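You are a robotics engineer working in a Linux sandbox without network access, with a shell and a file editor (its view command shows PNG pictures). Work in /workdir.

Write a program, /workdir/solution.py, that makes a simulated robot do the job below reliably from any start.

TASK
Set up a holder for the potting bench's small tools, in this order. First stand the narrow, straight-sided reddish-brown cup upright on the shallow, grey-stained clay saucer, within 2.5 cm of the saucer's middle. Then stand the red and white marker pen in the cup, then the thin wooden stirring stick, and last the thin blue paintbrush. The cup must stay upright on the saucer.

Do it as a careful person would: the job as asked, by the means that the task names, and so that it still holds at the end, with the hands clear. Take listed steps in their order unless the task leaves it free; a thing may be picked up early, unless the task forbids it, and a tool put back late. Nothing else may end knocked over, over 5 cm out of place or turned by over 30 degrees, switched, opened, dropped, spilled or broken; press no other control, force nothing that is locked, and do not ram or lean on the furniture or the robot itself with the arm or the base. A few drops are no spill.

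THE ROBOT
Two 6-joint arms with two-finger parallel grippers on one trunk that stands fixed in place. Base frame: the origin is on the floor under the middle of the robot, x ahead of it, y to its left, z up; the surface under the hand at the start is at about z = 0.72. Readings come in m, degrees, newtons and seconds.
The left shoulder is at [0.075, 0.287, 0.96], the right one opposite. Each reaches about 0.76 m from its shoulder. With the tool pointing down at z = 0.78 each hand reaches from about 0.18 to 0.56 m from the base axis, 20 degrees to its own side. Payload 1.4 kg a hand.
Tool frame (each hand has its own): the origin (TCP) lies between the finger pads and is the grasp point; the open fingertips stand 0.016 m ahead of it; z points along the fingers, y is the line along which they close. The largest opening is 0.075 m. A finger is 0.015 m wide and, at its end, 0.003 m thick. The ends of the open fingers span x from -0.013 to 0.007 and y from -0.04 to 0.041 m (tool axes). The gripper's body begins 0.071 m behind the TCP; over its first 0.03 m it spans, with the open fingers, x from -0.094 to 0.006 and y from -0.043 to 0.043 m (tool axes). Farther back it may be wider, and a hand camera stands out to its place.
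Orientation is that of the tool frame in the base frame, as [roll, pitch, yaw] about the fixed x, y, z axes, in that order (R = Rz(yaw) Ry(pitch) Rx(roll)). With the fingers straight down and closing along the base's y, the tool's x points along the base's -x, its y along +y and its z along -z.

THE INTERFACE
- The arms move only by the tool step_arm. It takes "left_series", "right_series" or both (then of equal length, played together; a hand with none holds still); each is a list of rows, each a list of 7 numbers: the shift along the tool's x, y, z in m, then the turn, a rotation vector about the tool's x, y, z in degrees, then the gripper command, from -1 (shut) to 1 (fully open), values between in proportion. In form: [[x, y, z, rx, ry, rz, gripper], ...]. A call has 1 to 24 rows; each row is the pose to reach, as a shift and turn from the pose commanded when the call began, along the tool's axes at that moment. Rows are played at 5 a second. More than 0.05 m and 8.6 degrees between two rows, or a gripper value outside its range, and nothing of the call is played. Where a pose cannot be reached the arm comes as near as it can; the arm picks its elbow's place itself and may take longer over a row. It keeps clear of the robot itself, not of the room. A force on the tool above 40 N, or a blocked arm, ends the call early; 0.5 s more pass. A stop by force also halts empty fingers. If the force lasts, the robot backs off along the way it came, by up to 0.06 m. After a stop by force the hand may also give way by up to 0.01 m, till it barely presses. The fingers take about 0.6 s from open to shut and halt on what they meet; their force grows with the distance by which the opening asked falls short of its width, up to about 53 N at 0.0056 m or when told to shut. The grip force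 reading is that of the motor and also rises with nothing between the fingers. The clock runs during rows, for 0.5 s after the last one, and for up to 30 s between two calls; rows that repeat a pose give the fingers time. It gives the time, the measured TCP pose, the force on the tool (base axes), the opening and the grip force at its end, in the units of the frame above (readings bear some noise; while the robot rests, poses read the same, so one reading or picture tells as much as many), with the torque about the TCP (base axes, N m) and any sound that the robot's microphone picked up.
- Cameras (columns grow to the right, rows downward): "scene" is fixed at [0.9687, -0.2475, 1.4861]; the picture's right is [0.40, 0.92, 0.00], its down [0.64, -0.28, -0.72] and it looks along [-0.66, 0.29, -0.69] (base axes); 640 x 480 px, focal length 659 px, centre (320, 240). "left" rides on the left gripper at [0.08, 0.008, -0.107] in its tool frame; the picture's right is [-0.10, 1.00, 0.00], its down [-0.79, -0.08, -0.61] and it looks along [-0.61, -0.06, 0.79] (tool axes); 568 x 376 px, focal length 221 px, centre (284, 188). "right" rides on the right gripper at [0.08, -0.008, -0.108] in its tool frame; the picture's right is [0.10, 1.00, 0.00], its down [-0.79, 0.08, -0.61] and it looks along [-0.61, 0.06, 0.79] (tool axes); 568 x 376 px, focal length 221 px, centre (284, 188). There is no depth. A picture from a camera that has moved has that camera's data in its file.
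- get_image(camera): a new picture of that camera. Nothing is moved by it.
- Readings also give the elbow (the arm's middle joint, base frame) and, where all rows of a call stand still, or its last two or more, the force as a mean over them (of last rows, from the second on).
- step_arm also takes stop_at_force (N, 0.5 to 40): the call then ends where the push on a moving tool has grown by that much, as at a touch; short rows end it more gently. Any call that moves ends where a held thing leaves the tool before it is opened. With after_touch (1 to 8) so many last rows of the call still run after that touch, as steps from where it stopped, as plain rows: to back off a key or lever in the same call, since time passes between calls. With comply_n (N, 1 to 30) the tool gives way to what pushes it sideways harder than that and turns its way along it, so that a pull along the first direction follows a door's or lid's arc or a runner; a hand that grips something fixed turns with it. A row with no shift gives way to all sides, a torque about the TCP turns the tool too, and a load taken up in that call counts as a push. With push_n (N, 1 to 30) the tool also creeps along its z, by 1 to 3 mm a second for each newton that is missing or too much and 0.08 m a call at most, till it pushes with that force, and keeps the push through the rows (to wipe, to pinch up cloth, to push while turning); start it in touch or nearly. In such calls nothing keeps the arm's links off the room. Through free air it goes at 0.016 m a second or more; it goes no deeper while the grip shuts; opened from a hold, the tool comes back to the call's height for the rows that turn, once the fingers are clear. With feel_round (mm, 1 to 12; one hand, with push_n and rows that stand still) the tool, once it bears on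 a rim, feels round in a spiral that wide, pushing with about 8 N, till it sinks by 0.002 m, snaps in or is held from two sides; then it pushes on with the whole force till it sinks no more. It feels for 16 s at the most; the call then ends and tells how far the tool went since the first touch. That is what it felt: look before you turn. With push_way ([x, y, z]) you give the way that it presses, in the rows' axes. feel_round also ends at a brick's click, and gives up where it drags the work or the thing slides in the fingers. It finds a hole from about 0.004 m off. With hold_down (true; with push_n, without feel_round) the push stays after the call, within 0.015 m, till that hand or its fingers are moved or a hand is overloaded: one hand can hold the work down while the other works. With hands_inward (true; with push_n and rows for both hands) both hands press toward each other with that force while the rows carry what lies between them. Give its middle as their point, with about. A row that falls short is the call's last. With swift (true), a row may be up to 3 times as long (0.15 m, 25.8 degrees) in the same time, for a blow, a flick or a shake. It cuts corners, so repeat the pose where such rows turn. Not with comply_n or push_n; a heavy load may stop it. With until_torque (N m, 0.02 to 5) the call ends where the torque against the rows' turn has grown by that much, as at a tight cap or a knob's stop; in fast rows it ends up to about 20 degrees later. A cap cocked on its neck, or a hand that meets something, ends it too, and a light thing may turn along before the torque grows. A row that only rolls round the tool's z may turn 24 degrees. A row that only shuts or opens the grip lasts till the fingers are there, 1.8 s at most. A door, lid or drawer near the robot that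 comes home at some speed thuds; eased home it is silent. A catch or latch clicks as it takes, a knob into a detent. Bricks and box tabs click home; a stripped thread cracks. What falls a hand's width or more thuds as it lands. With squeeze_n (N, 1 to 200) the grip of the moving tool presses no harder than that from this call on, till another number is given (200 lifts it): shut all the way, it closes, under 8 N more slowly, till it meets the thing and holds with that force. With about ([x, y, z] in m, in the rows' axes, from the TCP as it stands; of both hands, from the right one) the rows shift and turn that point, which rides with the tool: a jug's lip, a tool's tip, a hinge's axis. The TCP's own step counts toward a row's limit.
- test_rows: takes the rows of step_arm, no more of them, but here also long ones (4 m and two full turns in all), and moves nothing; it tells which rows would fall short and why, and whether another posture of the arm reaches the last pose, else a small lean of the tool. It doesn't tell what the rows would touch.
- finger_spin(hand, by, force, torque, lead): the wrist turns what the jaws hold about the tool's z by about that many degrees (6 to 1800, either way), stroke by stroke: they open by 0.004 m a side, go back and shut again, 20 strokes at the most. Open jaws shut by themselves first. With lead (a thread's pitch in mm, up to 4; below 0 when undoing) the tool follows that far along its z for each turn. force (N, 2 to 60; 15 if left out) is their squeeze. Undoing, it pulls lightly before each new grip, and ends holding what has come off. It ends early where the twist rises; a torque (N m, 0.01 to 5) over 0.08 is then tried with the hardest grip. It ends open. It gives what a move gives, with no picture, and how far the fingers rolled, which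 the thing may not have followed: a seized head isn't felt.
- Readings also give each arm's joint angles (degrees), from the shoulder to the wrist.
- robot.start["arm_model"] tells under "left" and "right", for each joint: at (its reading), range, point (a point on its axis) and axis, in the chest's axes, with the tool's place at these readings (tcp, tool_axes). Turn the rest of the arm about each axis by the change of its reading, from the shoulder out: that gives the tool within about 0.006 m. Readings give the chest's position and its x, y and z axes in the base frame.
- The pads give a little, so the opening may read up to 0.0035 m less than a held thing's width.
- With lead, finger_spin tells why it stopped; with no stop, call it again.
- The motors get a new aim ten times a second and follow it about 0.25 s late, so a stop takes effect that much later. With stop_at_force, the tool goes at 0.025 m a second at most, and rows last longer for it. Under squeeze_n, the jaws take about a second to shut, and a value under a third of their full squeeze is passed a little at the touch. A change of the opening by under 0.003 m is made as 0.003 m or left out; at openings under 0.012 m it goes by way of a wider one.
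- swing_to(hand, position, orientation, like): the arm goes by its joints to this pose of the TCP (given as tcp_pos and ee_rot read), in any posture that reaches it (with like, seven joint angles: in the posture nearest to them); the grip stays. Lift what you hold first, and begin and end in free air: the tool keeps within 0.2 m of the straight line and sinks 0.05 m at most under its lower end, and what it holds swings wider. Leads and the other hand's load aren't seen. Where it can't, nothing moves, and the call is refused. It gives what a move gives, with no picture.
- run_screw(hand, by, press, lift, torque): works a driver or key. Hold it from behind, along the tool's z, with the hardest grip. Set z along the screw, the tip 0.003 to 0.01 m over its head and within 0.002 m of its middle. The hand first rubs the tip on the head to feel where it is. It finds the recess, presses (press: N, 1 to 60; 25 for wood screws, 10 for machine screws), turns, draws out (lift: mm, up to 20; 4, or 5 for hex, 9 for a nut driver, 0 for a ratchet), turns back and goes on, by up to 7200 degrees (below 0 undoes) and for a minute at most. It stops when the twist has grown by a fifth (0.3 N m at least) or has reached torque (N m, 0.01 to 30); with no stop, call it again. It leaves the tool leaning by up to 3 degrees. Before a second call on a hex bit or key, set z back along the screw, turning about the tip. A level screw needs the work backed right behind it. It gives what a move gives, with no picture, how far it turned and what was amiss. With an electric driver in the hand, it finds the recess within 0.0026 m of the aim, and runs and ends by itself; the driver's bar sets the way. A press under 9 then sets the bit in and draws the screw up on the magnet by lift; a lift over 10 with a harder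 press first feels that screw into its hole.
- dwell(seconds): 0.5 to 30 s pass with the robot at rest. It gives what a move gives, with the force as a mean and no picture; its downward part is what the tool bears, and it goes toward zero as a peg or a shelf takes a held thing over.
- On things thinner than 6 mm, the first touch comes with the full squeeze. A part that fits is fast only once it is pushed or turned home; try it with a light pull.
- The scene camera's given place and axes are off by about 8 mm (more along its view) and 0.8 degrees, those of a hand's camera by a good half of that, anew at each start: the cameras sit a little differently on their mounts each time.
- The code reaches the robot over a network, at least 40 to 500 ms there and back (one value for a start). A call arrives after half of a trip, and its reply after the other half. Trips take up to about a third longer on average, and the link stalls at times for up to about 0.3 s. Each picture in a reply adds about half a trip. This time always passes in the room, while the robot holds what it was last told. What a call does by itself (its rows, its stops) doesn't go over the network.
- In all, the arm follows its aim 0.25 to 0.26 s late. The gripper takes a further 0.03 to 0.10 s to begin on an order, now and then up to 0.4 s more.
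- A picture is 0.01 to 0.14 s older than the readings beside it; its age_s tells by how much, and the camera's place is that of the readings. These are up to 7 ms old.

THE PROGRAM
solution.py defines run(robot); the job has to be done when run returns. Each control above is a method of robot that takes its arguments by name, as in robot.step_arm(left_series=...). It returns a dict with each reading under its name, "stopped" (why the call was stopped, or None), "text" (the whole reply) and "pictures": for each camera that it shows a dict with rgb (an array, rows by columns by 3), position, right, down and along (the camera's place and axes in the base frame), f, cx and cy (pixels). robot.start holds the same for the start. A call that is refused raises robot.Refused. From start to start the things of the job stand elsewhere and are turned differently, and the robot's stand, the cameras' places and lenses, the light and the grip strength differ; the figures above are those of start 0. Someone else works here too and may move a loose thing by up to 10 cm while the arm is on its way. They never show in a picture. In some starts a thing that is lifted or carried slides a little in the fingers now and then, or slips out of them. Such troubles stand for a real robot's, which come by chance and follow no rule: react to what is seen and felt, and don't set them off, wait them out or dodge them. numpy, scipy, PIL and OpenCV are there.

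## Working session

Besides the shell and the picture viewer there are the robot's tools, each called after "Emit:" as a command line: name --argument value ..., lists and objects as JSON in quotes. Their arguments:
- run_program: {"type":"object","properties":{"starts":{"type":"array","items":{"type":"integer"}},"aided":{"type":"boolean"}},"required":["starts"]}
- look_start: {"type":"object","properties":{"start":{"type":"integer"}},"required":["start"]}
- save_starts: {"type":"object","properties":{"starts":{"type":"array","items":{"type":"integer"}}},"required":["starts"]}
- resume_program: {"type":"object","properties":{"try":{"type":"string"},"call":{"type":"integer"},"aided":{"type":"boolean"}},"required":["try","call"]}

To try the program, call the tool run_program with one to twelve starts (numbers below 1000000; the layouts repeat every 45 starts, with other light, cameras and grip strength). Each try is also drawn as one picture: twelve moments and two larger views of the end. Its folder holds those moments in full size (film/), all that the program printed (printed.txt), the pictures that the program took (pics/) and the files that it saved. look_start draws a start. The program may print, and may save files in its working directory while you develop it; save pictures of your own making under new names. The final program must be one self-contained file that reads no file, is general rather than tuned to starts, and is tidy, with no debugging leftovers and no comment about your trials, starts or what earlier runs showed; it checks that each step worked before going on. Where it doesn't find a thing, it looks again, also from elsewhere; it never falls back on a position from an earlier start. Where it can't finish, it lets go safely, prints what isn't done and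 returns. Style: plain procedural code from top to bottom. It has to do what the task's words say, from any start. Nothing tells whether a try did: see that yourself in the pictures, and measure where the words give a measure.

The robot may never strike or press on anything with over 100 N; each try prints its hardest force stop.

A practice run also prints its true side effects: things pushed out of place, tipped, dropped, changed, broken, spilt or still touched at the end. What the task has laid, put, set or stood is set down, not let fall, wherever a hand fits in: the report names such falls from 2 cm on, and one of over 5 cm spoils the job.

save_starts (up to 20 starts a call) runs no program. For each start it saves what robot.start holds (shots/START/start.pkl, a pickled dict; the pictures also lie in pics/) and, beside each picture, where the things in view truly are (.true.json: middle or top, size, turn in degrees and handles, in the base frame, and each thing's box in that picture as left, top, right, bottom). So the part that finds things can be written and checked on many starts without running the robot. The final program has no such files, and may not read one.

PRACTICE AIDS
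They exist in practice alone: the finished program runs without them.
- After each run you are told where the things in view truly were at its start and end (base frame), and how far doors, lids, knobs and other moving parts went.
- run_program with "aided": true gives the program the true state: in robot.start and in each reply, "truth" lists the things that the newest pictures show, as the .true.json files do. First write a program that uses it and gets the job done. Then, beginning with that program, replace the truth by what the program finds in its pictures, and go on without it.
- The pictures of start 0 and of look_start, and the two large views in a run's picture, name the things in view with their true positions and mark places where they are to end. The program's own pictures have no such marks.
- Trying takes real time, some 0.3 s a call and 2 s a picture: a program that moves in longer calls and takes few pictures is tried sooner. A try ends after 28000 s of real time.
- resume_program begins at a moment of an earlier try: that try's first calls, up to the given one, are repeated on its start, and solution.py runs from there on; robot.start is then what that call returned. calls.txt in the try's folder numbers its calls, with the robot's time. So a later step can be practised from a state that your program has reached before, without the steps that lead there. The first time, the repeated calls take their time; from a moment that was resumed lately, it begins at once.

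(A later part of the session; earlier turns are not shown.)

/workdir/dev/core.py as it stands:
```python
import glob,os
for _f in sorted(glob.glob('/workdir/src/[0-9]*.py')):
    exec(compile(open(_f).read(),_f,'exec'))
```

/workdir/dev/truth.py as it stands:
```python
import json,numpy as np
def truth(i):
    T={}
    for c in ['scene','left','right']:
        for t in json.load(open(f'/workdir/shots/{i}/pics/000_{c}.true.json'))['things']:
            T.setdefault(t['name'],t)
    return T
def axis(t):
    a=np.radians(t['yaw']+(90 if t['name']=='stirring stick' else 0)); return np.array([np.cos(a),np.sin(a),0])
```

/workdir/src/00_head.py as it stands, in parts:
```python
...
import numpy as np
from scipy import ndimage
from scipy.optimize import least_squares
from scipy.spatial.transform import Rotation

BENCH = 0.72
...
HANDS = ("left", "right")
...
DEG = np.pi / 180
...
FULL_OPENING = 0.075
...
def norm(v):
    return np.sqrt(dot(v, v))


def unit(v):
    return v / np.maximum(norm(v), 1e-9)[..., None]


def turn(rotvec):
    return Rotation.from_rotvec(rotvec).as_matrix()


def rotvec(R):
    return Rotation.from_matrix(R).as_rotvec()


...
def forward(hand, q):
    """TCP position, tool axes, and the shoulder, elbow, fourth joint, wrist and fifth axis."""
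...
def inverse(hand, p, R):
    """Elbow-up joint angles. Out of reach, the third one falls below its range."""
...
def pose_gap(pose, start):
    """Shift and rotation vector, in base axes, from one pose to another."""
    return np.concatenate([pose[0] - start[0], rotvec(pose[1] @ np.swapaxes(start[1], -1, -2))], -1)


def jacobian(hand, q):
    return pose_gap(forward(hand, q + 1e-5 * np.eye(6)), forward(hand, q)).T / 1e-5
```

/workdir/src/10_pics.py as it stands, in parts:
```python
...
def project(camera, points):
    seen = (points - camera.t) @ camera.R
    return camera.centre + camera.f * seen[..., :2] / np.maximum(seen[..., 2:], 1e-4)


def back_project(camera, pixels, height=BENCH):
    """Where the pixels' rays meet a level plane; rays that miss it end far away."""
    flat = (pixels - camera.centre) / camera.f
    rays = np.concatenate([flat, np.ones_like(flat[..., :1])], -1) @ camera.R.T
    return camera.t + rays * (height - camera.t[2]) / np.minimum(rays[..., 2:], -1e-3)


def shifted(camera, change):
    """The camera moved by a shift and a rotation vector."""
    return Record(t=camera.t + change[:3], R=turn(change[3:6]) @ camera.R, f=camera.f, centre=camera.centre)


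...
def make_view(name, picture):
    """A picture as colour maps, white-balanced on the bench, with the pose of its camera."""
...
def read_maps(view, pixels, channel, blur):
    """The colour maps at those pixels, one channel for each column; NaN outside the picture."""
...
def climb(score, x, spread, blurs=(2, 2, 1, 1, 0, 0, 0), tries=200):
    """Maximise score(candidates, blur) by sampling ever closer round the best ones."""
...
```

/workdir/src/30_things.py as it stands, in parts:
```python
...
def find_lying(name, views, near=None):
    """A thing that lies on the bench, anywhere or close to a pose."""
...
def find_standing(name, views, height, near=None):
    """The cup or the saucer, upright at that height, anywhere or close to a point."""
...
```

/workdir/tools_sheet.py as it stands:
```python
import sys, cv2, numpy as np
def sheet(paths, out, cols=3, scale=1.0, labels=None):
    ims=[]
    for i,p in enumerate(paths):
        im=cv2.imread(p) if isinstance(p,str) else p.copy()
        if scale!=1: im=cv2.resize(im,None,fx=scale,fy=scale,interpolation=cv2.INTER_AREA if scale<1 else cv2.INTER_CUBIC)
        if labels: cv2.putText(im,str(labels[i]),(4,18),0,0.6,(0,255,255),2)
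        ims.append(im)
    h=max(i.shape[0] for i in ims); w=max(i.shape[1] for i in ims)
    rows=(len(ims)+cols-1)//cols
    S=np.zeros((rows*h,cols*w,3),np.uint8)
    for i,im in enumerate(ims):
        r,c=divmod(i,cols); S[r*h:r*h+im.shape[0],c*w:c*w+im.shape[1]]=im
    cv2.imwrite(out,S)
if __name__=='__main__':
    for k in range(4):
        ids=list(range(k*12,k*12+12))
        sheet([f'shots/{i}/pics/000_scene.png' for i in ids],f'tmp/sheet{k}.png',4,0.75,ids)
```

View /workdir/start0/pics/000_scene.png

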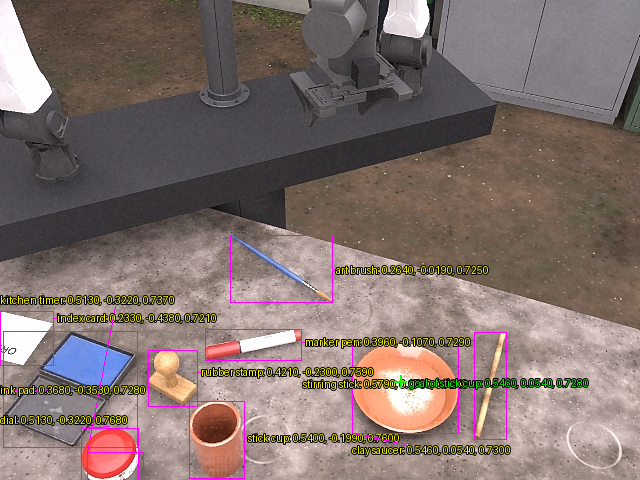

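```bash
cd /workdir && ls tmp && python3 -c "
from tools_sheet import sheet
ids=[1,2,3,5,7,10,13,17,20,26,37,41]
sheet([f'shots/{i}/pics/000_scene.png' for i in ids],'tmp/s.png',4,0.75,ids)
import pickle,cv2
L=pickle.load(open('runs/005_start0/log.pkl','rb'))
ims=[];lab=[]
for i in [1,2,3,8,9,10,12,16,20]:
    e=L[i]; h=[k for k in e['pics'] if k!='scene'][0]
    ims.append(e['pics'][h]['rgb'][...,::-1]); lab.append(e['tag'])
sheet(ims,'tmp/h.png',3,1,lab)
"
cat shots/0/pics/000_scene.true.json | head -80
```

```text
a.png
b.png
hand.png
map.png
o1.txt
o2.txt
sheet0.png
sheet1.png
sheet2.png
sheet3.png
z.png
{"time_s": 0.0, "things": [{"name": "stick cup", "centre": [0.54, -0.199, 0.76], "size": [0.06, 0.058, 0.08], "yaw": -60.0, "tilt": 0, "foot_top_z": [0.72, 0.8], "box": [189, 401, 244, 478]}, {"name": "clay saucer", "centre": [0.546, 0.054, 0.73], "size": [0.14, 0.136, 0.02], "yaw": 152.0, "tilt": 0, "foot_top_z": [0.72, 0.74], "box": [352, 343, 458, 433]}, {"name": "marker pen", "centre": [0.396, -0.107, 0.729], "size": [0.135, 0.02, 0.018], "yaw": -98.0, "tilt": 0, "foot_top_z": [0.72, 0.738], "box": [205, 329, 301, 360]}, {"name": "stirring stick", "centre": [0.579, 0.17, 0.724], "size": [0.008, 0.008, 0.181], "yaw": -135.0, "tilt": 90, "foot_top_z": [0.72, 0.728], "box": [474, 332, 506, 439]}, {"name": "art brush", "centre": [0.264, -0.019, 0.725], "size": [0.225, 0.009, 0.01], "yaw": 25.0, "tilt": 0, "foot_top_z": [0.72, 0.73], "box": [230, 235, 332, 302]}, {"name": "mixing beaker", "centre": [0.318, -0.601, 0.775], "size": [0.092, 0.09, 0.11], "yaw": -135.0, "tilt": 0, "foot_top_z": [0.72, 0.83]}, {"name": "index card", "centre": [0.233, -0.438, 0.721], "size": [0.127, 0.076, 0.002], "yaw": -128.0, "tilt": 0, "foot_top_z": [0.72, 0.722], "box": [0, 311, 53, 365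]}, {"name": "sponge", "centre": [0.12, -0.544, 0.736], "corners": [[0.126, -0.598, 0.723], [0.168, -0.519, 0.723], [0.115, -0.491, 0.737], [0.073, -0.57, 0.749]], "top_z": 0.752}, {"name": "ink pad", "centre": [0.368, -0.353, 0.728], "size": [0.11, 0.144, 0.016], "yaw": -135.0, "tilt": 0, "foot_top_z": [0.72, 0.736], "box": [3, 331, 137, 447]}, {"name": "desk fan vanes", "centre": [0.634, -0.527, 0.985], "moves": "turns", "axis": [-0.51, -0.86, 0.0], "pivot": [0.62, -0.55, 0.985], "now": 0.0, "shut_open": [0.0, 180.0]}, {"name": "dial", "centre": [0.513, -0.322, 0.768], "moves": "turns", "axis": [0.0, 0.0, -1.0], "pivot": [0.513, -0.322, 0.759], "now": 0.0, "shut_open": [0.0, 355.0], "box": [81, 428, 138, 480]}, {"name": "rubber stamp", "centre": [0.421, -0.23, 0.759], "size": [0.062, 0.032, 0.078], "yaw": -144.0, "tilt": 0, "foot_top_z": [0.72, 0.798], "handles": [[0.421, -0.23, 0.781]], "box": [148, 350, 197, 406]}, {"name": "kitchen timer", "centre": [0.513, -0.322, 0.737], "size": [0.062, 0.062, 0.034], "yaw": -135.0, "tilt": 0, "foot_top_z": [0.72, 0.754], "box": [87, 452, 143, 480]}, {"name": "desk fan", "centre": [0.613, -0.563, 0.919], "size": [0.268, 0.22, 0.399], "yaw": 149.0, "tilt": 0, "foot_top_z": [0.72, 1.119], "handles": [[0.615, -0.558, 0.857]]}]}
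```

View /workdir/tmp/s.png

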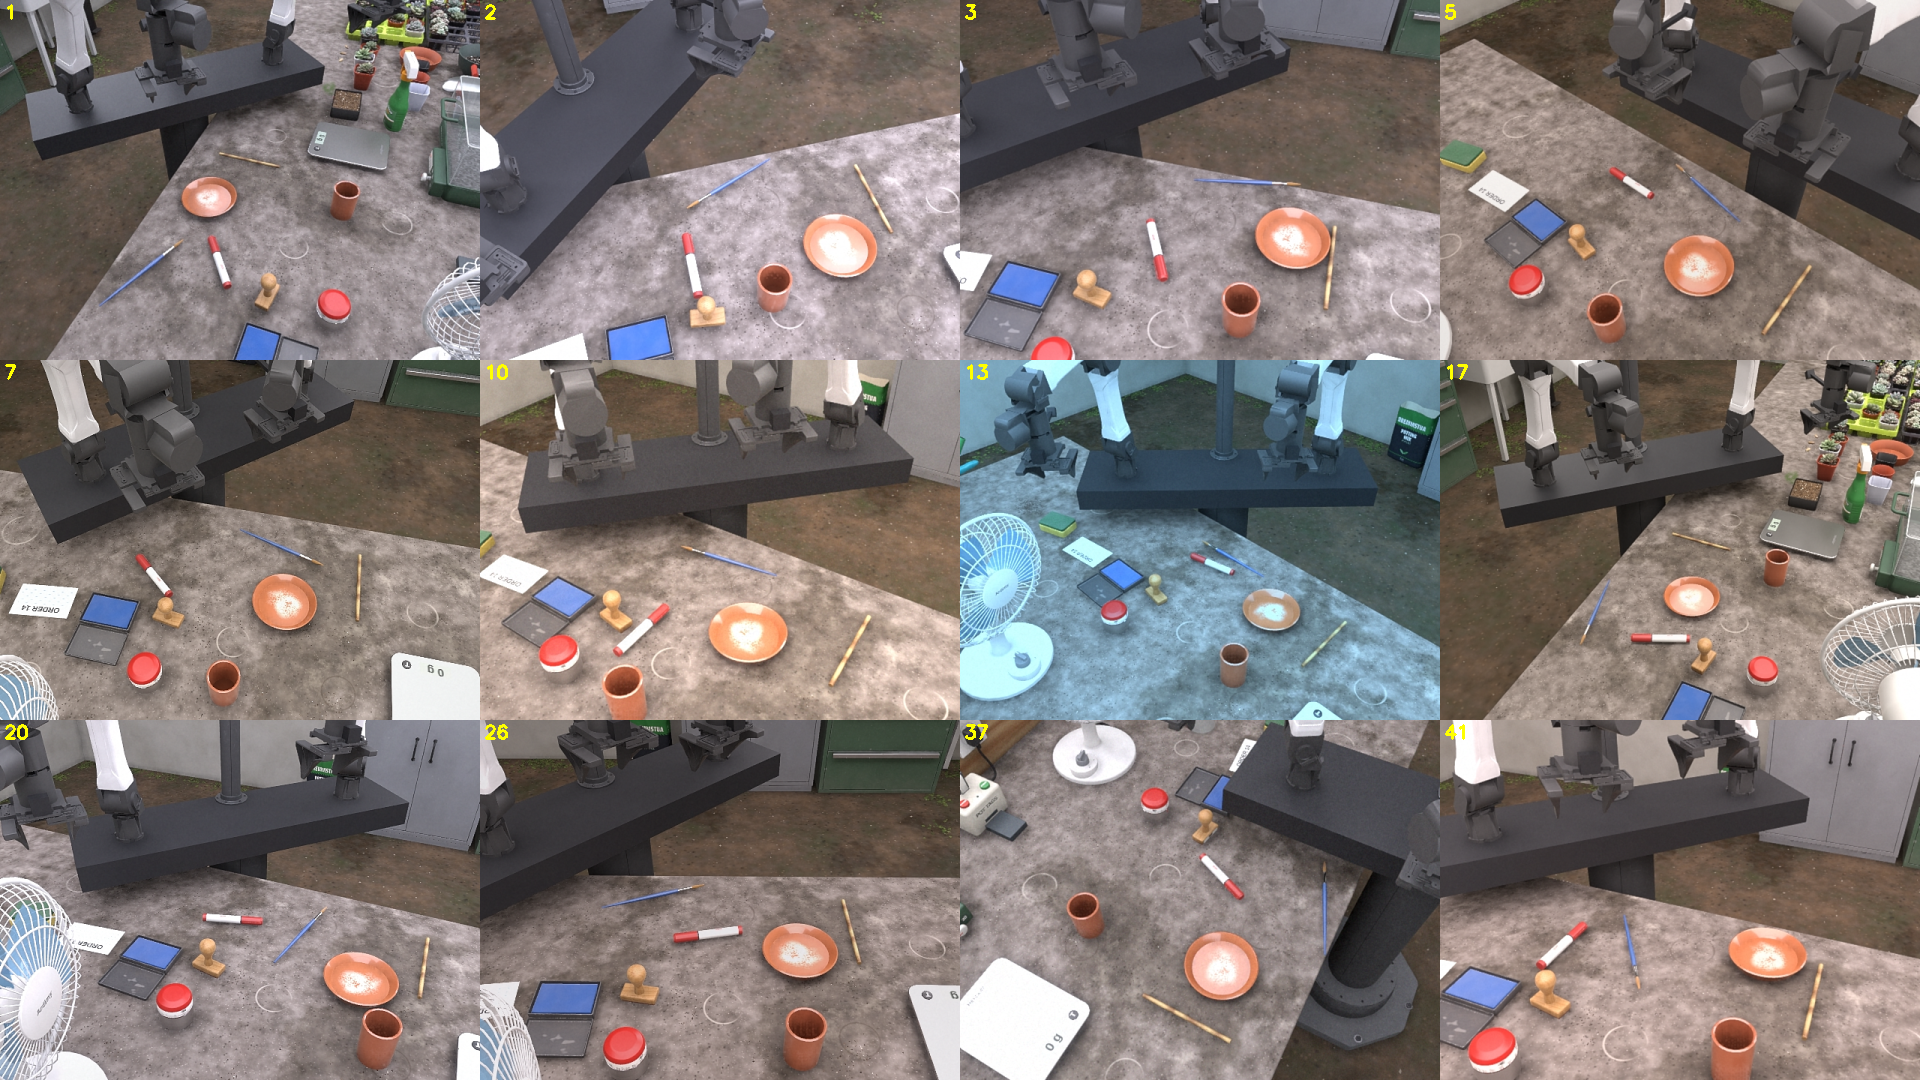

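View /workdir/tmp/h.png

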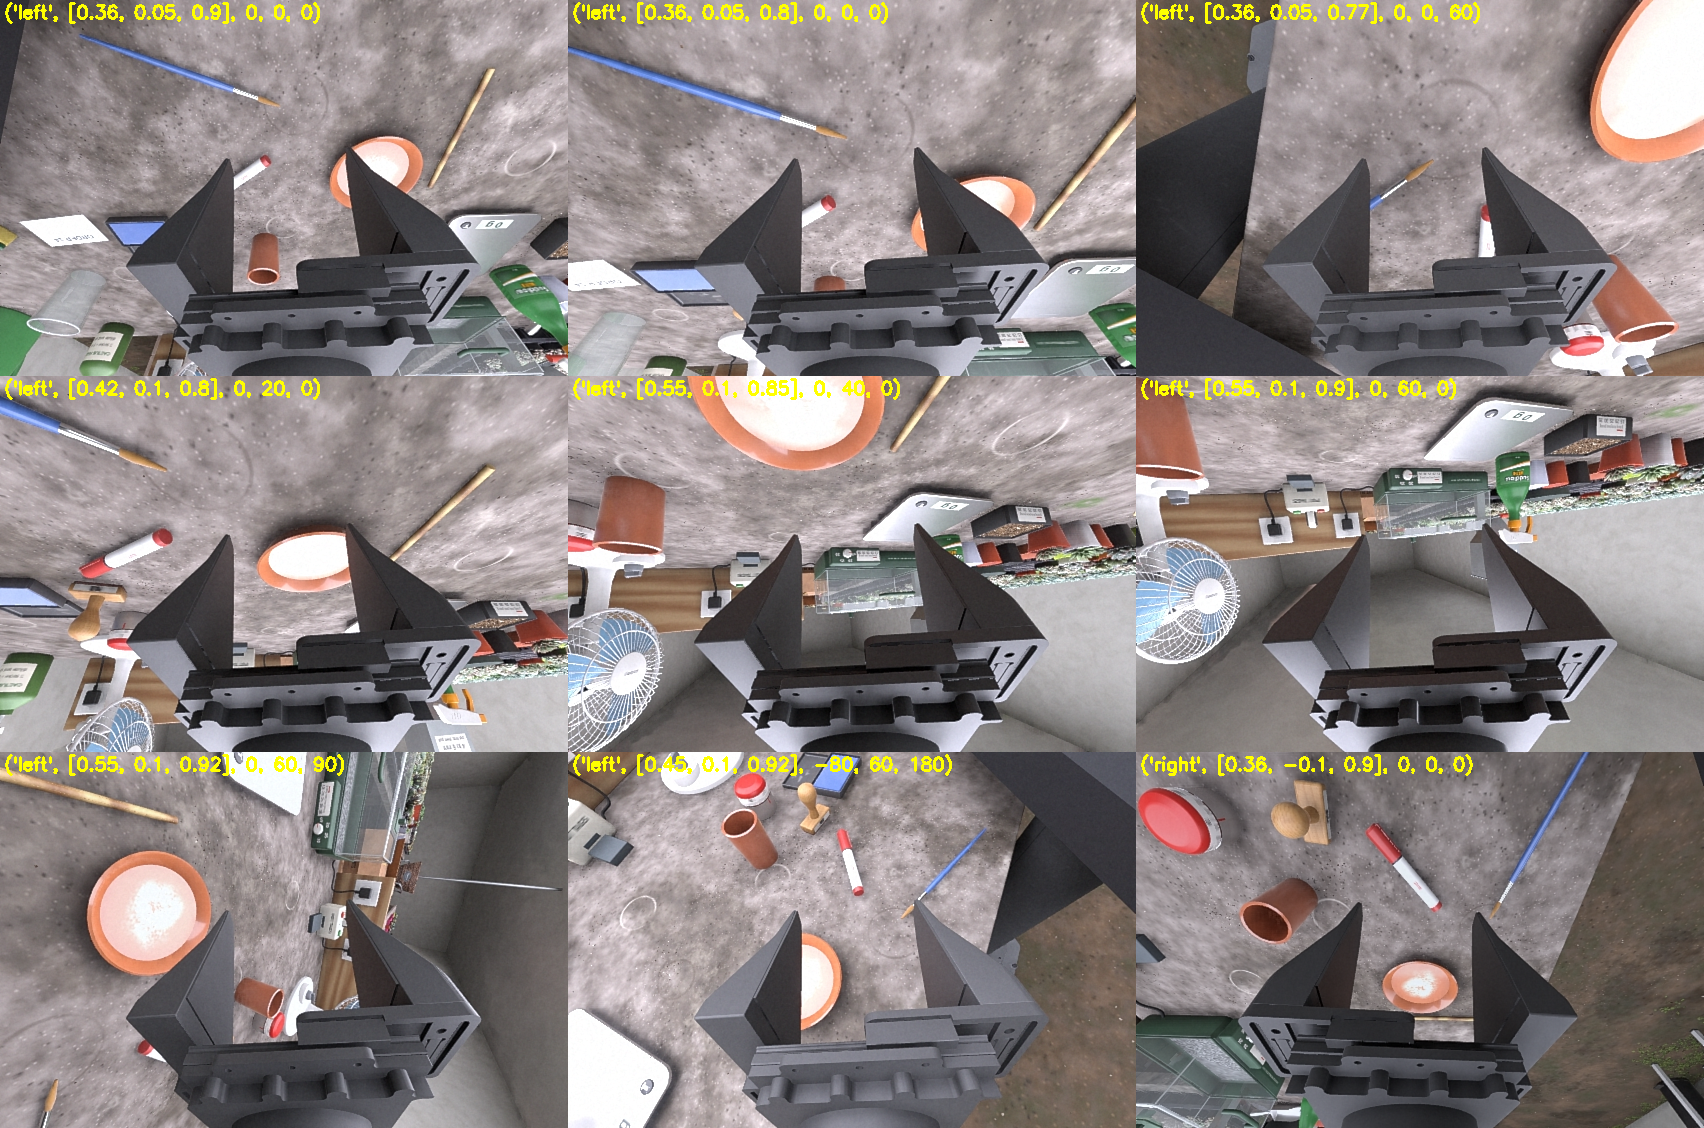

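```bash
cd /workdir && cat > dev/t_kin.py <<'EOF'
import sys; sys.path.insert(0,'/workdir/dev')
from core import *
import pickle
np.set_printoptions(suppress=True,linewidth=200)
L=pickle.load(open('runs/005_start0/log.pkl','rb'))
prev={}
for e in L:
    for h in HANDS:
        r=e['read']; p=np.array(r[h+'_tcp_pos']); R=Rotation.from_euler('xyz',r[h+'_ee_rot'],degrees=True).as_matrix()
        q=inverse(h,p,R); qc=inverse(h,*e['cmd'][h]); p2,R2,_=forward(h,q)
        assert norm(p2-p)<1e-6 and abs(R2-R).max()<1e-6
        if h in prev and abs(qc-prev[h]).max()>1e-4:
            print(h[0],'q',(q/DEG).round(0),'move',((qc-prev[h])/DEG).round(0),'lag',((qc-q)/DEG).round(2),r[h+'_wrist_force'])
        prev[h]=qc
print(L[3]['read'].keys())
EOF
python3 dev/t_kin.py; cat runs/005_start0/calls.txt | head -20; ls runs/005_start0 runs/004_start0
```

```text
l q [-40.  38.  72.  71.  -0.  -0.] move [  2.  25. -16.  -9.  -0.  42.] lag [ 0.22  0.64 -0.11 -0.63  0.    0.43] [-4.7, 3.8, -0.3]
l q [-40.  44.  84.  51.   0.  -0.] move [ -0.   6.  12. -19.   0.  -0.] lag [ 0.22  0.79 -0.14  0.05 -0.01  0.43] [0.8, -1.0, 1.9]
l q [-45.  44.  93.  43.  -0.  54.] move [-5. -1.  9. -8.  0. 55.] lag [-0.19  0.44  0.05 -0.34  0.02  0.41] [1.0, -0.6, 0.5]
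l q [-35.  44.  93.  43.   0. -54.] move [  11.   -0.    0.   -0.   -0. -109.] lag [ 0.14  0.14  0.03 -0.03 -0.02 -0.36] [1.3, -1.4, 1.1]
l q [-34.  40. 103.  39.   0. -93.] move [  1.  -5.  10.  -4.  -0. -39.] lag [ 0.32 -0.58  0.07 -0.29 -0.05 -0.17] [1.3, -1.9, -0.8]
l q [-46.  39. 103.  38.   0.  93.] move [-13.   0.  -0.   0.   0. 187.] lag [-0.18 -0.23 -0.18  0.01 -0.02  0.53] [1.7, 0.0, -0.6]
l q [-51.  61.  62.  71.   0.   0.] move [ -5.  22. -40.  33.  -0. -94.] lag [-0.31  0.5   0.04 -0.13 -0.07 -0.26] [-7.8, 9.1, 1.6]
l q [-29.  34. 104.  23.   0.  -0.] move [ 22. -29.  43. -49.   0.   0.] lag [ 0.18 -1.03  1.13 -0.8  -0.04  0.12] [3.9, -1.7, 0.1]
l q [-22.  37.  92.  12.   0.  -0.] move [  7.   5. -14. -11.   0.  -0.] lag [ 0.18  0.66 -0.24 -0.62 -0.05  0.06] [-4.4, 0.5, 0.8]
l q [-22.  26. 111. -17.   0.  -0.] move [  0. -12.  20. -29.  -0.   0.] lag [ 0.19 -0.75  0.61 -0.55 -0.05  0.15] [4.3, -3.3, -1.1]
l q [-22.  26. 127. -53.  -0.  -0.] move [  0.   1.  15. -36.   0.  -0.] lag [ 0.05 -0.02  0.42 -0.2   0.15  0.11] [0.8, -1.8, 0.3]
l q [-29.  25. 119. -23.   6.  87.] move [-7. -2. -8. 30.  6. 87.] lag [-0.13 -0.65 -0.61  0.36  0.13  0.16] [2.0, -0.2, -2.6]
l q [-16.  25. 119. -23.  -5. -86.] move [  13.    0.   -0.    0.  -11. -173.] lag [ 0.38 -0.67 -0.03 -0.18 -0.5  -0.28] [-0.6, -0.9, -1.5]
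l q [-38.  32.  88.  34.  56. -61.] move [-23.   8. -31.  57.  62.  26.] lag [-0.19  0.27  0.34 -0.53  0.48  0.42] [-2.5, 3.6, -0.6]
l q [-12.  27. 100.  16. -50.  44.] move [  27.   -6.   12.  -18. -107.  105.] lag [ 0.16 -0.75  0.21 -0.27 -0.17  0.3 ] [3.3, -0.8, -0.9]
l q [ -6.  52.  72.  75. -57. -67.] move [   6.   26.  -28.   60.   -7. -112.] lag [ 0.26  0.57 -0.29  0.29 -0.51 -0.17] [-1.6, -0.3, 0.9]
l q [-27.  30.  81.  50.  -0.  -1.] move [-22. -23.  10. -26.  58.  67.] lag [-0.16 -0.9   0.61 -0.61  0.21  0.56] [4.7, -1.1, 0.7]
l q [-40.  44.  84.  51.   0.  -0.] move [-13.  16.   2.   2.  -0.  -0.] lag [-0.25  0.52  0.21  0.18 -0.    0.06] [0.4, 0.0, 1.3]
l q [ -1.   4. 108.  68.   0.  -0.] move [ 40. -42.  24.  17.   0.   0.] lag [ 0.51 -0.72  0.55  0.27 -0.2   0.31] [3.9, 0.2, 0.0]
r q [34. 31. 83. 66.  0. -0.] move [ 72.  26.  -9. -18.  -0.  38.] lag [ 0.11  0.43 -0.1  -0.43 -0.3   0.32] [-3.9, -2.6, -0.2]
r q [ 36.  34. 102.  44.   0.   0.] move [  3.   3.  20. -23.   0.  -0.] lag [ 0.23  0.41  0.61 -0.42 -0.1  -0.1 ] [1.1, -0.4, 1.5]
r q [ 31.  34. 110.  37.   0.  54.] move [-6. -1.  7. -6.  0. 54.] lag [-0.16 -0.42 -0.14  0.13 -0.06  0.21] [5.3, 3.5, -3.5]
r q [ 43.  34. 110.  37.   0. -54.] move [  12.    0.    0.    0.   -0. -108.] lag [ 0.06 -0.34 -0.06  0.01 -0.16 -0.07] [0.4, -0.3, -0.9]
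r q [43. 51. 79. 59. -0. -0.] move [  0.  19. -31.  23.   0.  54.] lag [ 0.09  0.85 -0.83  0.69  0.08  0.49] [-4.0, -4.1, 0.7]
r q [35. 34. 92. 35. -0. -0.] move [ -8. -19.  14. -24.  -0.  -0.] lag [-0.17 -1.11  0.73 -0.51  0.05  0.14] [4.2, 3.2, -0.4]
r q [20. 38. 88.  4.  0. -0.] move [-14.   7.  -5. -31.   0.   0.] lag [-0.12  0.99 -1.15  0.26 -0.02  0.1 ] [-4.6, -0.5, 1.8]
r q [ 31.  34. 115. -48.   0.   0.] move [ 11.  -6.  28. -52.   0.  -0.] lag [ 0.14 -1.15  0.04  0.21 -0.09 -0.2 ] [3.7, 1.7, -1.7]
r q [35. 30. 86. 45.  0. -0.] move [  3.  -4. -29.  93.  -0.  -0.] lag [ 0.1  -0.61 -0.87  0.38 -0.07  0.21] [0.9, -0.5, -2.5]
dict_keys(['stopped', 'time', 'left_tcp_pos', 'left_ee_rot', 'left_wrist_force', 'left_torque', 'left_grip_width', 'left_grasp_force', 'left_joint angles', 'left_elbow', 'right_tcp_pos', 'right_ee_rot', 'right_wrist_force', 'right_torque', 'right_grip_width', 'right_grasp_force', 'right_joint angles', 'right_elbow', 'chest position', 'chest axes', 'arm_model', 'left_mean force', 'right_mean force', "left joints allow a turn about the tool's z of"])
1 0.9 s swing_to
2 2.0 s swing_to
3 2.4 s get_image
4 3.0 s get_image
5 3.5 s get_image
6 6.2 s step_arm
7 6.6 s get_image
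8 7.1 s get_image
9 9.2 s step_arm
10 9.6 s get_image
11 10.2 s get_image
12 13.5 s step_arm
13 13.8 s get_image
14 14.4 s get_image
15 19.5 s step_arm
16 19.9 s get_image
17 20.5 s get_image
18 23.2 s step_arm
19 23.5 s get_image
20 24.1 s get_image
runs/004_start0:
calls.txt
film
film.png
pics
printed.txt
solution.py

runs/005_start0:
calls.txt
film
film.png
log.pkl
log.pkl.ba
log.pkl.reg
pics
printed.txt
solution.py
```

```bash
cd /workdir && cat > dev/beam.py <<'EOF'
import sys; sys.path.insert(0,'/workdir/dev'); sys.path.insert(0,'/workdir')
from core import *
import pickle, itertools
from tools_sheet import sheet
lo,hi=np.array(eval(sys.argv[1])),np.array(eval(sys.argv[2]))
ims=[]
for i in [1,10,13,37,20,5]:
    s=pickle.load(open(f'/workdir/shots/{i}/start.pkl','rb')); p=s['pictures']['scene']
    v=make_view('scene',p); im=np.ascontiguousarray(np.clip(p['rgb'][...,::-1]*1.6,0,255).astype(np.uint8))
    C=np.array([[ (lo,hi)[b][k] for k,b in enumerate(bits)] for bits in itertools.product((0,1),repeat=3)])
    uv=project(v,C)
    for a,b in itertools.combinations(range(8),2):
        if bin(a^b).count('1')==1: cv2.line(im,tuple(uv[a].round().astype(int)),tuple(uv[b].round().astype(int)),(0,255,0),1)
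    ims.append(im)
sheet(ims,'/workdir/tmp/a.png',3)
EOF
python3 dev/beam.py "[-0.06,-0.4,0.833]" "[0.14,0.4,0.893]"
```

```text
(no output)
```

View /workdir/tmp/a.png

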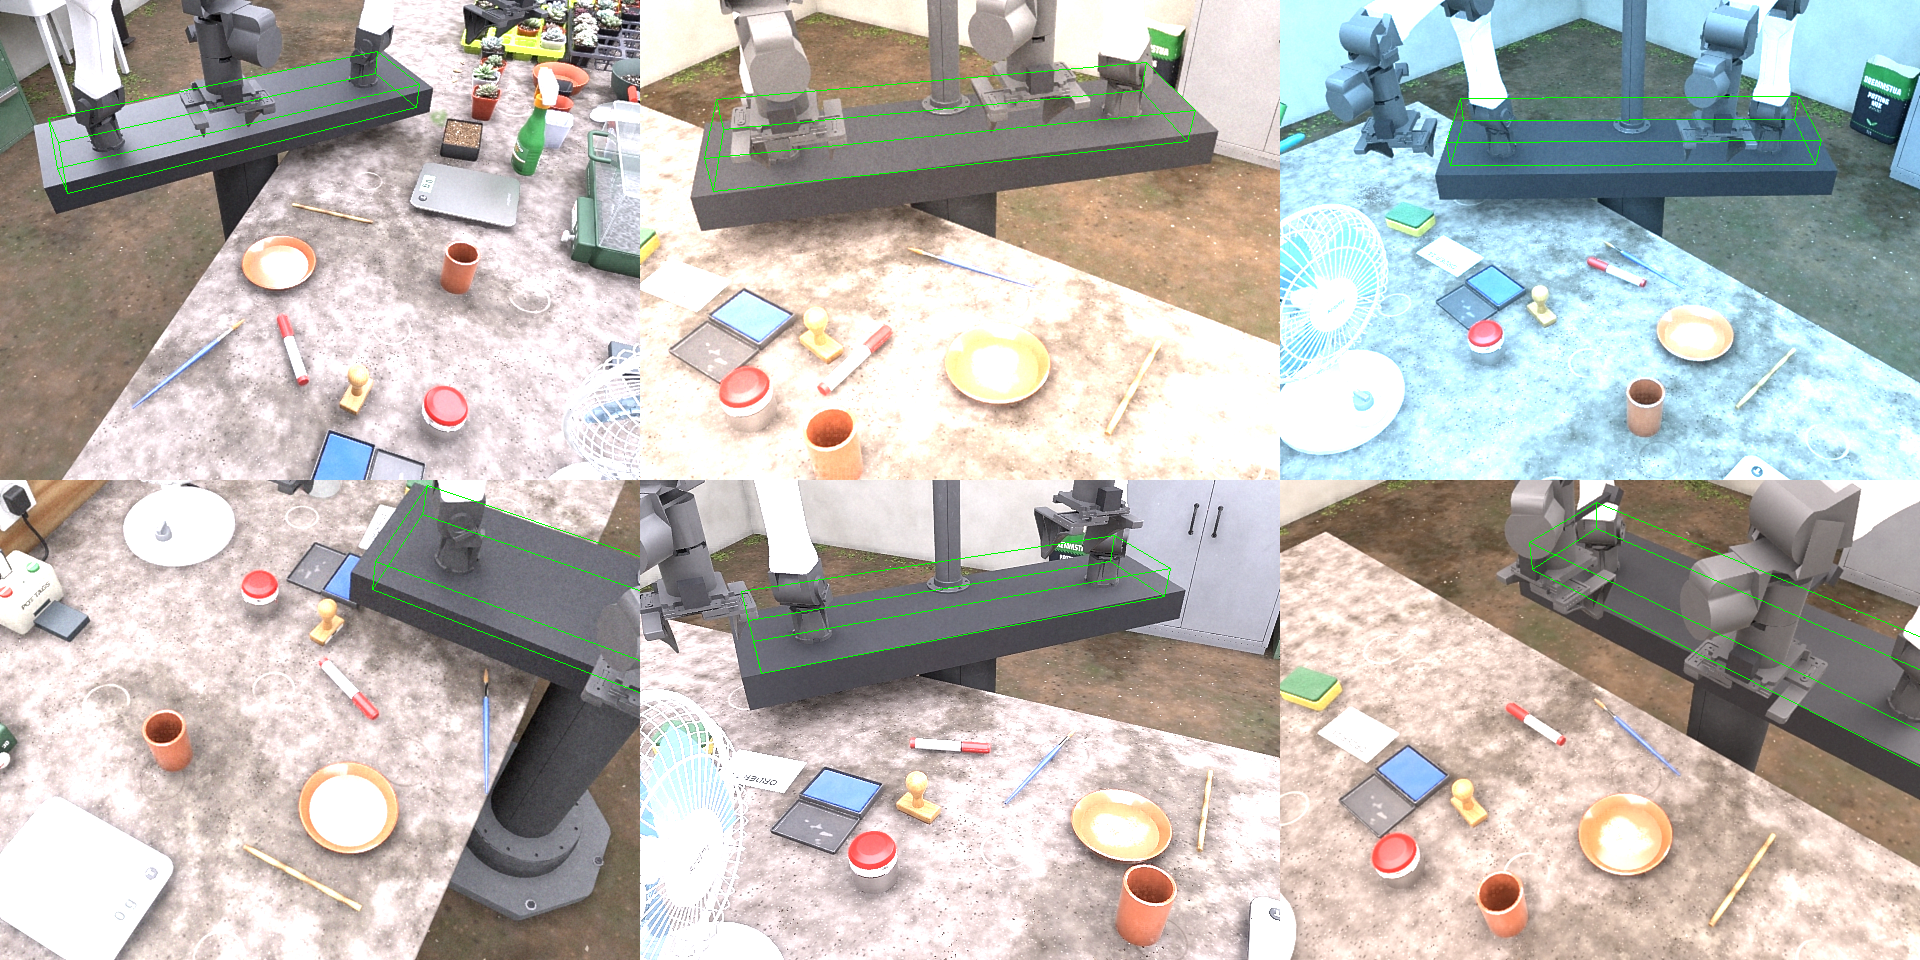

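```bash
cd /workdir && cat > dev/beam2.py <<'EOF'
import sys; sys.path.insert(0,'/workdir/dev'); sys.path.insert(0,'/workdir')
from core import *
import pickle
O=[(13,1,-1,1,158,172),(13,1,1,1,556,172),(13,1,-1,0,158,198),(13,1,1,0,554,194),
(10,1,-1,1,52,195),(10,1,-1,0,60,229),(10,1,1,1,577,128),(10,1,1,0,574,157),(10,0,1,1,510,62),
(1,1,-1,1,47,187),(1,1,-1,0,56,211),(1,1,1,1,432,90),(1,1,1,0,429,112),(1,0,-1,1,35,125),(1,0,1,1,390,52),
(20,1,-1,1,104,197),(20,1,-1,0,110,228),(20,1,1,1,545,110),(20,1,1,0,541,140),(37,1,-1,1,351,92),(37,0,-1,1,398,13),(37,1,-1,0,352,125)]
V={i:make_view('scene',pickle.load(open(f'/workdir/shots/{i}/start.pkl','rb'))['pictures']['scene']) for i in {o[0] for o in O}}
def res(x): return np.concatenate([project(V[i],np.array([x[fx],sy*x[2],x[3+fz]]))-[u,v] for i,fx,sy,fz,u,v in O])
s=least_squares(res,[-0.06,0.14,0.4,0.83,0.89]); print(s.x.round(3),np.abs(s.fun).mean())
EOF
python3 dev/beam2.py
```

```text
[-0.074  0.17   0.43   0.797  0.862] 5.629307143805768
```

```bash
cd /workdir && cat > src/20_bench.py <<'EOF'


# ---------------------------------------------------------------- where the hands truly are

MAP_STEP = 0.0015
MAP = np.stack(np.meshgrid(np.arange(0.03, 0.95, MAP_STEP), np.arange(-0.7, 0.7, MAP_STEP), BENCH, indexing="ij"), -1)[:, :, 0]
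MATCH_ERROR = 0.0006
JOINT_OFFSET = np.array([1, 1, 1, 3, 3, 3]) * DEG
JOINT_PLAY = np.array([0.2, 0.3, 0.3, 0.5, 0.5, 0.5]) * DEG
POSE_PLAY = np.repeat([0.002, 0.3 * DEG], 3)
FINGER_BACK = np.array([(12, 2.3), (7, 3.2), (0, 4.5), (-11, 6.4), (-20, 9.6), (-32, 14.5), (-44, 19.5)]) / 1000  # z, thickness
FINGER_SLOPE = np.array([(-8, 12.6), (-12, 8.2), (-16, 3.7), (-20, -1.5), (-27, -12.4), (-34, -23)]) / 1000  # x, z


def flatten(view):
    """The bench's fine texture as seen from straight above, and where the view shows it."""
    sight = MAP - view.t
    depth = sight @ view.R[:, 2]
    pixels = project(view, MAP).astype(np.float32)
    seen = cv2.remap(cv2.erode(view.bare, np.ones((5, 5), np.uint8)), pixels, None, cv2.INTER_NEAREST) > 0
    seen &= (depth > 0.02) & (-sight[..., 2] > 0.3 * norm(sight))
    sharp, soft = (cv2.remap(m, pixels, None, cv2.INTER_LINEAR)
                   for m in (view.maps[LIGHT], cv2.GaussianBlur(view.maps[LIGHT], (0, 0), 1.1)))
    softness = np.clip((MAP_STEP * view.f / np.maximum(depth, 0.02) - 1) / 1.5, 0, 1).astype(np.float32)
    weight = seen.astype(np.float32)
    light = (sharp + softness * (soft - sharp)) * weight
    fine, coarse = (cv2.GaussianBlur(light, (0, 0), s) / np.maximum(cv2.GaussianBlur(weight, (0, 0), s), 1e-3) for s in (1, 7))
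    return Record(texture=(fine - coarse) * weight, seen=seen)


def extend_map(w, view):
    part = flatten(view)
    new = part.seen & ~w.map.seen
    w.map.texture[new], w.map.seen[new] = part.texture[new], True


def match_patches(w, view, half, reach, stride):
    """Where patches of the view seem to lie on the bench, and where the map has them."""
    part = flatten(view)
    filled, mapped = (cv2.blur(m.seen.astype(np.float32), (2 * half + 1,) * 2) for m in (part, w.map))
    edge = half + reach
    pairs = []
    for i, j in np.argwhere(((filled > 0.85) & (mapped > 0.6))[edge:-edge:stride, edge:-edge:stride]) * stride + edge:
        likeness = cv2.matchTemplate(w.map.texture[i - edge:i + edge + 1, j - edge:j + edge + 1],
                                     part.texture[i - half:i + half + 1, j - half:j + half + 1], cv2.TM_CCOEFF_NORMED)
        _, peak, _, (b, a) = cv2.minMaxLoc(likeness)
        if peak > 0.45 and 0 < min(a, b) and max(a, b) < 2 * reach:
            before, after = likeness[[a - 1, a], [b, b - 1]], likeness[[a + 1, a], [b, b + 1]]
            shift = np.array([a, b]) - reach + (before - after) / (2 * (before + after) - 4 * peak - 1e-9)
            pairs.append([MAP[i, j], MAP[i, j] + np.r_[shift * MAP_STEP, 0]])
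    return np.reshape(pairs, (-1, 2, 3)).swapaxes(0, 1)


def gap_covariance(hand, first, second):
    """How the gaps between read and true pose go together; each row is a posture and its age."""
    near = np.exp(-norm(first[:, None] - second[None]) / 1.5)
    joints = JOINT_OFFSET**2 + near[..., None] * JOINT_PLAY**2
    blocks = np.einsum("aik,abk,bjk->aibj", jacobian(hand, first[:, :6]), joints, jacobian(hand, second[:, :6]))
    return blocks.reshape(6 * len(first), -1) + np.kron(near, np.diag(POSE_PLAY**2))


def sighted_postures(arm):
    return np.array([np.r_[view.q, 0.03 * age] for age, view in enumerate(reversed(arm.sights))])[::-1]


def expected_gap(arm, q):
    """The gap from read to true pose at those motor angles, as the matched pictures imply."""
    if not arm.sights:
        return np.zeros_like(q)
    known = sighted_postures(arm)
    doubt = gap_covariance(arm.hand, known, known) + block_diag(*(view.doubt for view in arm.sights))
    weights = np.linalg.solve(doubt, np.concatenate([view.gap for view in arm.sights]))
    asked = np.pad(q.reshape(-1, 6), ((0, 0), (0, 1)))
    return (gap_covariance(arm.hand, asked, known) @ weights).reshape(q.shape)


def true_pose(arm):
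    return displaced(forward(arm.hand, arm.q), expected_gap(arm, arm.q))


def motor_angles(arm, pose):
    q = inverse(arm.hand, *pose)
    for _ in range(3):
        q = inverse(arm.hand, *displaced(pose, -expected_gap(arm, q)))
    return q


def place_camera(arm, view, gap):
    p, R = displaced(forward(arm.hand, view.q), gap)
    view.t, view.R = p + R @ arm.lens, R @ arm.mount[1]


def match_errors(arm, view, gap, points):
    place_camera(arm, view, gap)
    return (back_project(view, view.matched) - points)[:, :2].ravel() / MATCH_ERROR


def register(w, arm, view):
    """Place a hand's picture on the map. If it shows enough of the bench, it counts as a sight of the hand."""
    gap = guess = expected_gap(arm, view.q)
    for half, reach, stride in ((18, 36, 16), (14, 10, 12), (12, 4, 10))[len(arm.sights) > 2:]:
        place_camera(arm, view, gap)
        seeming, points = match_patches(w, view, half, reach, stride)
        agree = np.zeros(len(points), bool)
        if len(points) >= 10:
            agree = cv2.findHomography(seeming[:, :2], points[:, :2], cv2.RANSAC, reach * 0.0001 + 0.0012)[1][:, 0] > 0
        if agree.sum() < 10:
            break
        view.matched, view.points = project(view, seeming[agree]), points[agree]
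        solved = least_squares(lambda x: np.r_[match_errors(arm, view, x, view.points), (x - guess) / (10 * POSE_PLAY)],
                               gap, loss="soft_l1", x_scale=POSE_PLAY)
        gap = solved.x
    view.exact = agree.sum() >= max(30, len(agree) / 2)
    if view.exact:
        view.gap, view.doubt = gap, 6 * np.linalg.inv(solved.jac.T @ solved.jac) + np.diag((0.15 * POSE_PLAY) ** 2)
        arm.sights.append(view)
    place_camera(arm, view, expected_gap(arm, view.q))


def find_lens(arm, views):
    """The camera's true place in the tool frame, from the outline of the open fingers."""
    probes = []
    for side in (1, -1):
        face = side * FULL_OPENING / 2
        probes += [[(0.007, face + side * thickness, z), (0, side, 0.3)] for z, thickness in FINGER_BACK]
        probes += [[(x, face + side * 0.0005, z), (0, -side, 0)] for x, z in FINGER_SLOPE]
        probes += [[(0.007, face + side * 0.0015, 0.015), (0.6, 0, 0.8)]]
    points, outward = np.swapaxes(probes, 0, 1)
    camera = Record(t=np.zeros(3), R=arm.mount[1], f=views[0].f, centre=views[0].centre)
    outward = unit(project(camera, points - arm.lens + 1e-4 * outward) - project(camera, points - arm.lens))

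    def score(lens, blur):
        pixels, step = project(camera, points - lens[:, None]), (1.2 + blur) * outward
        contrast = [read_maps(view, pixels + step, LIGHT, blur) - read_maps(view, pixels - step, LIGHT, blur) for view in views]
        return np.clip(contrast, -0.2, 0.7).mean((0, 2)) - 0.002 * norm((lens - arm.mount[0]) / 0.005) ** 2

    return climb(score, arm.mount[0], [0.006] * 3, tries=1000)[0]


def true_up_scene_camera(w, scene):
    """The scene camera's pose at which the hands' pictures agree with a flat bench and with the arms."""
    arms = [arm for arm in w.arms.values() if arm.sights]
    sights = [(arm, view, project(scene, view.points)) for arm in arms for view in arm.sights]
    doubt = block_diag(*(gap_covariance(arm.hand, sighted_postures(arm), sighted_postures(arm)) for arm in arms))
    whiten = np.linalg.inv(np.linalg.cholesky(block_diag(np.diag(np.repeat([0.01, 0.8 * DEG], 3) ** 2), doubt)))

    def errors(x):
        camera = shifted(scene, x[:6])
        matches = [match_errors(arm, view, gap, back_project(camera, pixels)) / 2
                   for (arm, view, pixels), gap in zip(sights, x[6:].reshape(-1, 6))]
        return np.concatenate([whiten @ x] + matches)

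    x = least_squares(errors, np.concatenate([np.zeros(6)] + [view.gap for _, view, _ in sights]), x_scale=0.003).x
    for (arm, view, _), gap in zip(sights, x[6:].reshape(-1, 6)):
        view.gap = gap
        place_camera(arm, view, gap)
    return shifted(scene, x[:6])
EOF
python3 - <<'EOF'
import re
p='/workdir/src/00_head.py'; s=open(p).read()
s=s.replace("from scipy import ndimage\n","from scipy import ndimage\nfrom scipy.linalg import block_diag\n")
s=s[:s.index("def jacobian")]+'''def displaced(pose, gap):
    return pose[0] + gap[..., :3], turn(gap[..., 3:]) @ pose[1]


def jacobian(hand, q):
    pose = forward(hand, q)
    return np.stack([pose_gap(forward(hand, q + step), pose) for step in 1e-5 * np.eye(6)], -1) / 1e-5
'''
open(p,'w').write(s)
EOF
python3 -c "import scipy; print(scipy.__version__)"
cat > dev/t_lens.py <<'EOF'
import sys; sys.path.insert(0,'/workdir/dev')
from core import *
import pickle,time
np.set_printoptions(suppress=True,linewidth=200,precision=1)
D={h:[] for h in HANDS}
for i in range(60):
    s=pickle.load(open(f'/workdir/shots/{i}/start.pkl','rb'))
    for h in HANDS:
        p=np.array(s[h+'_tcp_pos']); R=Rotation.from_euler('xyz',s[h+'_ee_rot'],degrees=True).as_matrix()
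        v=make_view(h,s['pictures'][h]); arm=Record(hand=h,mount=(R.T@(v.t-p),R.T@v.R)); arm.lens=arm.mount[0]
        t=time.time(); a=find_lens(arm,[v]); b=find_lens(arm,[v]); 
        D[h].append(np.r_[a-arm.lens,a-b,np.median(v.maps[LIGHT][120:200,150:420])/1000]*1000)
for h in HANDS:
    d=np.array(D[h]); g=d[:,6]>-0.35; print(h,g.sum(),d[g].mean(0),np.median(d[g],0),d[g].std(0), d[~g].std(0))
print(time.time()-t)
EOF
python3 dev/t_lens.py
```

```text
1.16.1
left 59 [-0.4 -0.3 -0.1  0.  -0.  -0.   0. ] [ 0.1 -0.2 -1.5  0.  -0.  -0.   0. ] [3.6 2.5 5.1 0.  0.  0.1 0. ] [0. 0. 0. 0. 0. 0. 0.]
right 60 [ 0.9  1.1  1.3  0.  -0.  -0.  -0. ] [ 0.5  1.3  0.9  0.   0.  -0.  -0. ] [4.6 3.  4.5 0.  0.  0.1 0. ] [nan nan nan nan nan nan nan]
0.04107999801635742
numpy/_core/_methods.py:222: RuntimeWarning: Degrees of freedom <= 0 for slice
  ret = _var(a, axis=axis, dtype=dtype, out=out, ddof=ddof,
numpy/_core/_methods.py:180: RuntimeWarning: invalid value encountered in divide
  arrmean = um.true_divide(arrmean, div, out=arrmean,
numpy/_core/_methods.py:211: RuntimeWarning: invalid value encountered in divide
  ret = um.true_divide(
```

```bash
cd /workdir && cat > dev/t_reg.py <<'EOF'
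import sys; sys.path.insert(0,'/workdir/dev')
from core import *
import pickle,time
import truth as TR
np.set_printoptions(suppress=True,linewidth=200,precision=1)
L=pickle.load(open('runs/005_start0/log.pkl','rb'))
w=Record(arms={})
for h in HANDS:
    s=L[0]['read']; p=np.array(s[h+'_tcp_pos']); R=Rotation.from_euler('xyz',s[h+'_ee_rot'],degrees=True).as_matrix()
    v=make_view(h,L[0]['pics'][h]); arm=Record(hand=h,mount=(R.T@(v.t-p),R.T@v.R),sights=[]); arm.lens=arm.mount[0]; w.arms[h]=arm
def hv(i):
    h=[k for k in L[i]['pics'] if k!='scene'][0]; arm=w.arms[h]
    v=make_view(h,L[i]['pics'][h]); R=v.R@arm.mount[1].T; v.q=inverse(h,v.t-R@arm.mount[0],R); return arm,v
sv=[hv(i) for i in [1,12,17,19,20,25,22,28]]
for h in HANDS:
    w.arms[h].lens=find_lens(w.arms[h],[v for a,v in sv if a.hand==h]); print(h,(w.arms[h].lens-w.arms[h].mount[0])*1000)
scene=make_view('scene',L[0]['pics']['scene']); w.map=flatten(scene)
for arm,v in sv:
    t=time.time(); register(w,arm,v); print(arm.hand,v.exact,len(getattr(v,'points',[])),v.gap[:3]*1000,v.gap[3:]/DEG,np.sqrt(np.diag(v.doubt))*[1000,1000,1000,57,57,57],time.time()-t)
t=time.time(); c=true_up_scene_camera(w,scene); print('scene',(c.t-scene.t)*1000,rotvec(c.R@scene.R.T)/DEG,time.time()-t)
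scene.t,scene.R=c.t,c.R; w.map=flatten(scene)
for arm,v in sv: extend_map(w,v)
cv2.imwrite('tmp/map.png',np.clip(128+w.map.texture*900,0,255)*w.map.seen)
for i in range(2,29):
    if i in [1,12,17,19,20,25,22,28]: continue
    arm,v=hv(i); g=expected_gap(arm,v.q); t=time.time(); register(w,arm,v)
    print(i,L[i]['tag'],v.exact,len(getattr(v,'points',[])),*(((v.gap-g)[:3]*1000,(v.gap-g)[3:]/DEG,np.sqrt(np.diag(v.doubt))*[1000,1000,1000,57,57,57]) if v.exact else ()),'%.2f'%(time.time()-t))
NM={'cup':'stick cup','saucer':'clay saucer','marker':'marker pen','stick':'stirring stick','brush':'art brush'}
T=TR.truth(0)
for n in NM:
    V=[scene]+[v for a,v in sv]; t=time.time()
    r=find_lying(n,V) if n in RODS else find_standing(n,V,BENCH)
    c=r.foot+r.axis*SHAPES[n].length/2; print(n,(c-T[NM[n]]['centre'])*1000,np.array(r.scores).round(2).tolist(),time.time()-t)
EOF
python3 dev/t_reg.py
```

```text
left [-6.4 -4.2 -3.4]
right [-2.   1.3 -3.8]
left True 472 [10.8 -4.  -0.8] [-0.4 -1.7 -1.2] [0.4 0.4 0.3 0.1 0.1 0. ] 0.47731947898864746Traceback (most recent call last):
  File "/workdir/dev/t_reg.py", line 19, in <module>
    t=time.time(); register(w,arm,v); print(arm.hand,v.exact,len(getattr(v,'points',[])),v.gap[:3]*1000,v.gap[3:]/DEG,np.sqrt(np.diag(v.doubt))*[1000,1000,1000,57,57,57],time.time()-t)
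                                                                                         ^^^^^
AttributeError: 'types.SimpleNamespace' object has no attribute 'gap'
```

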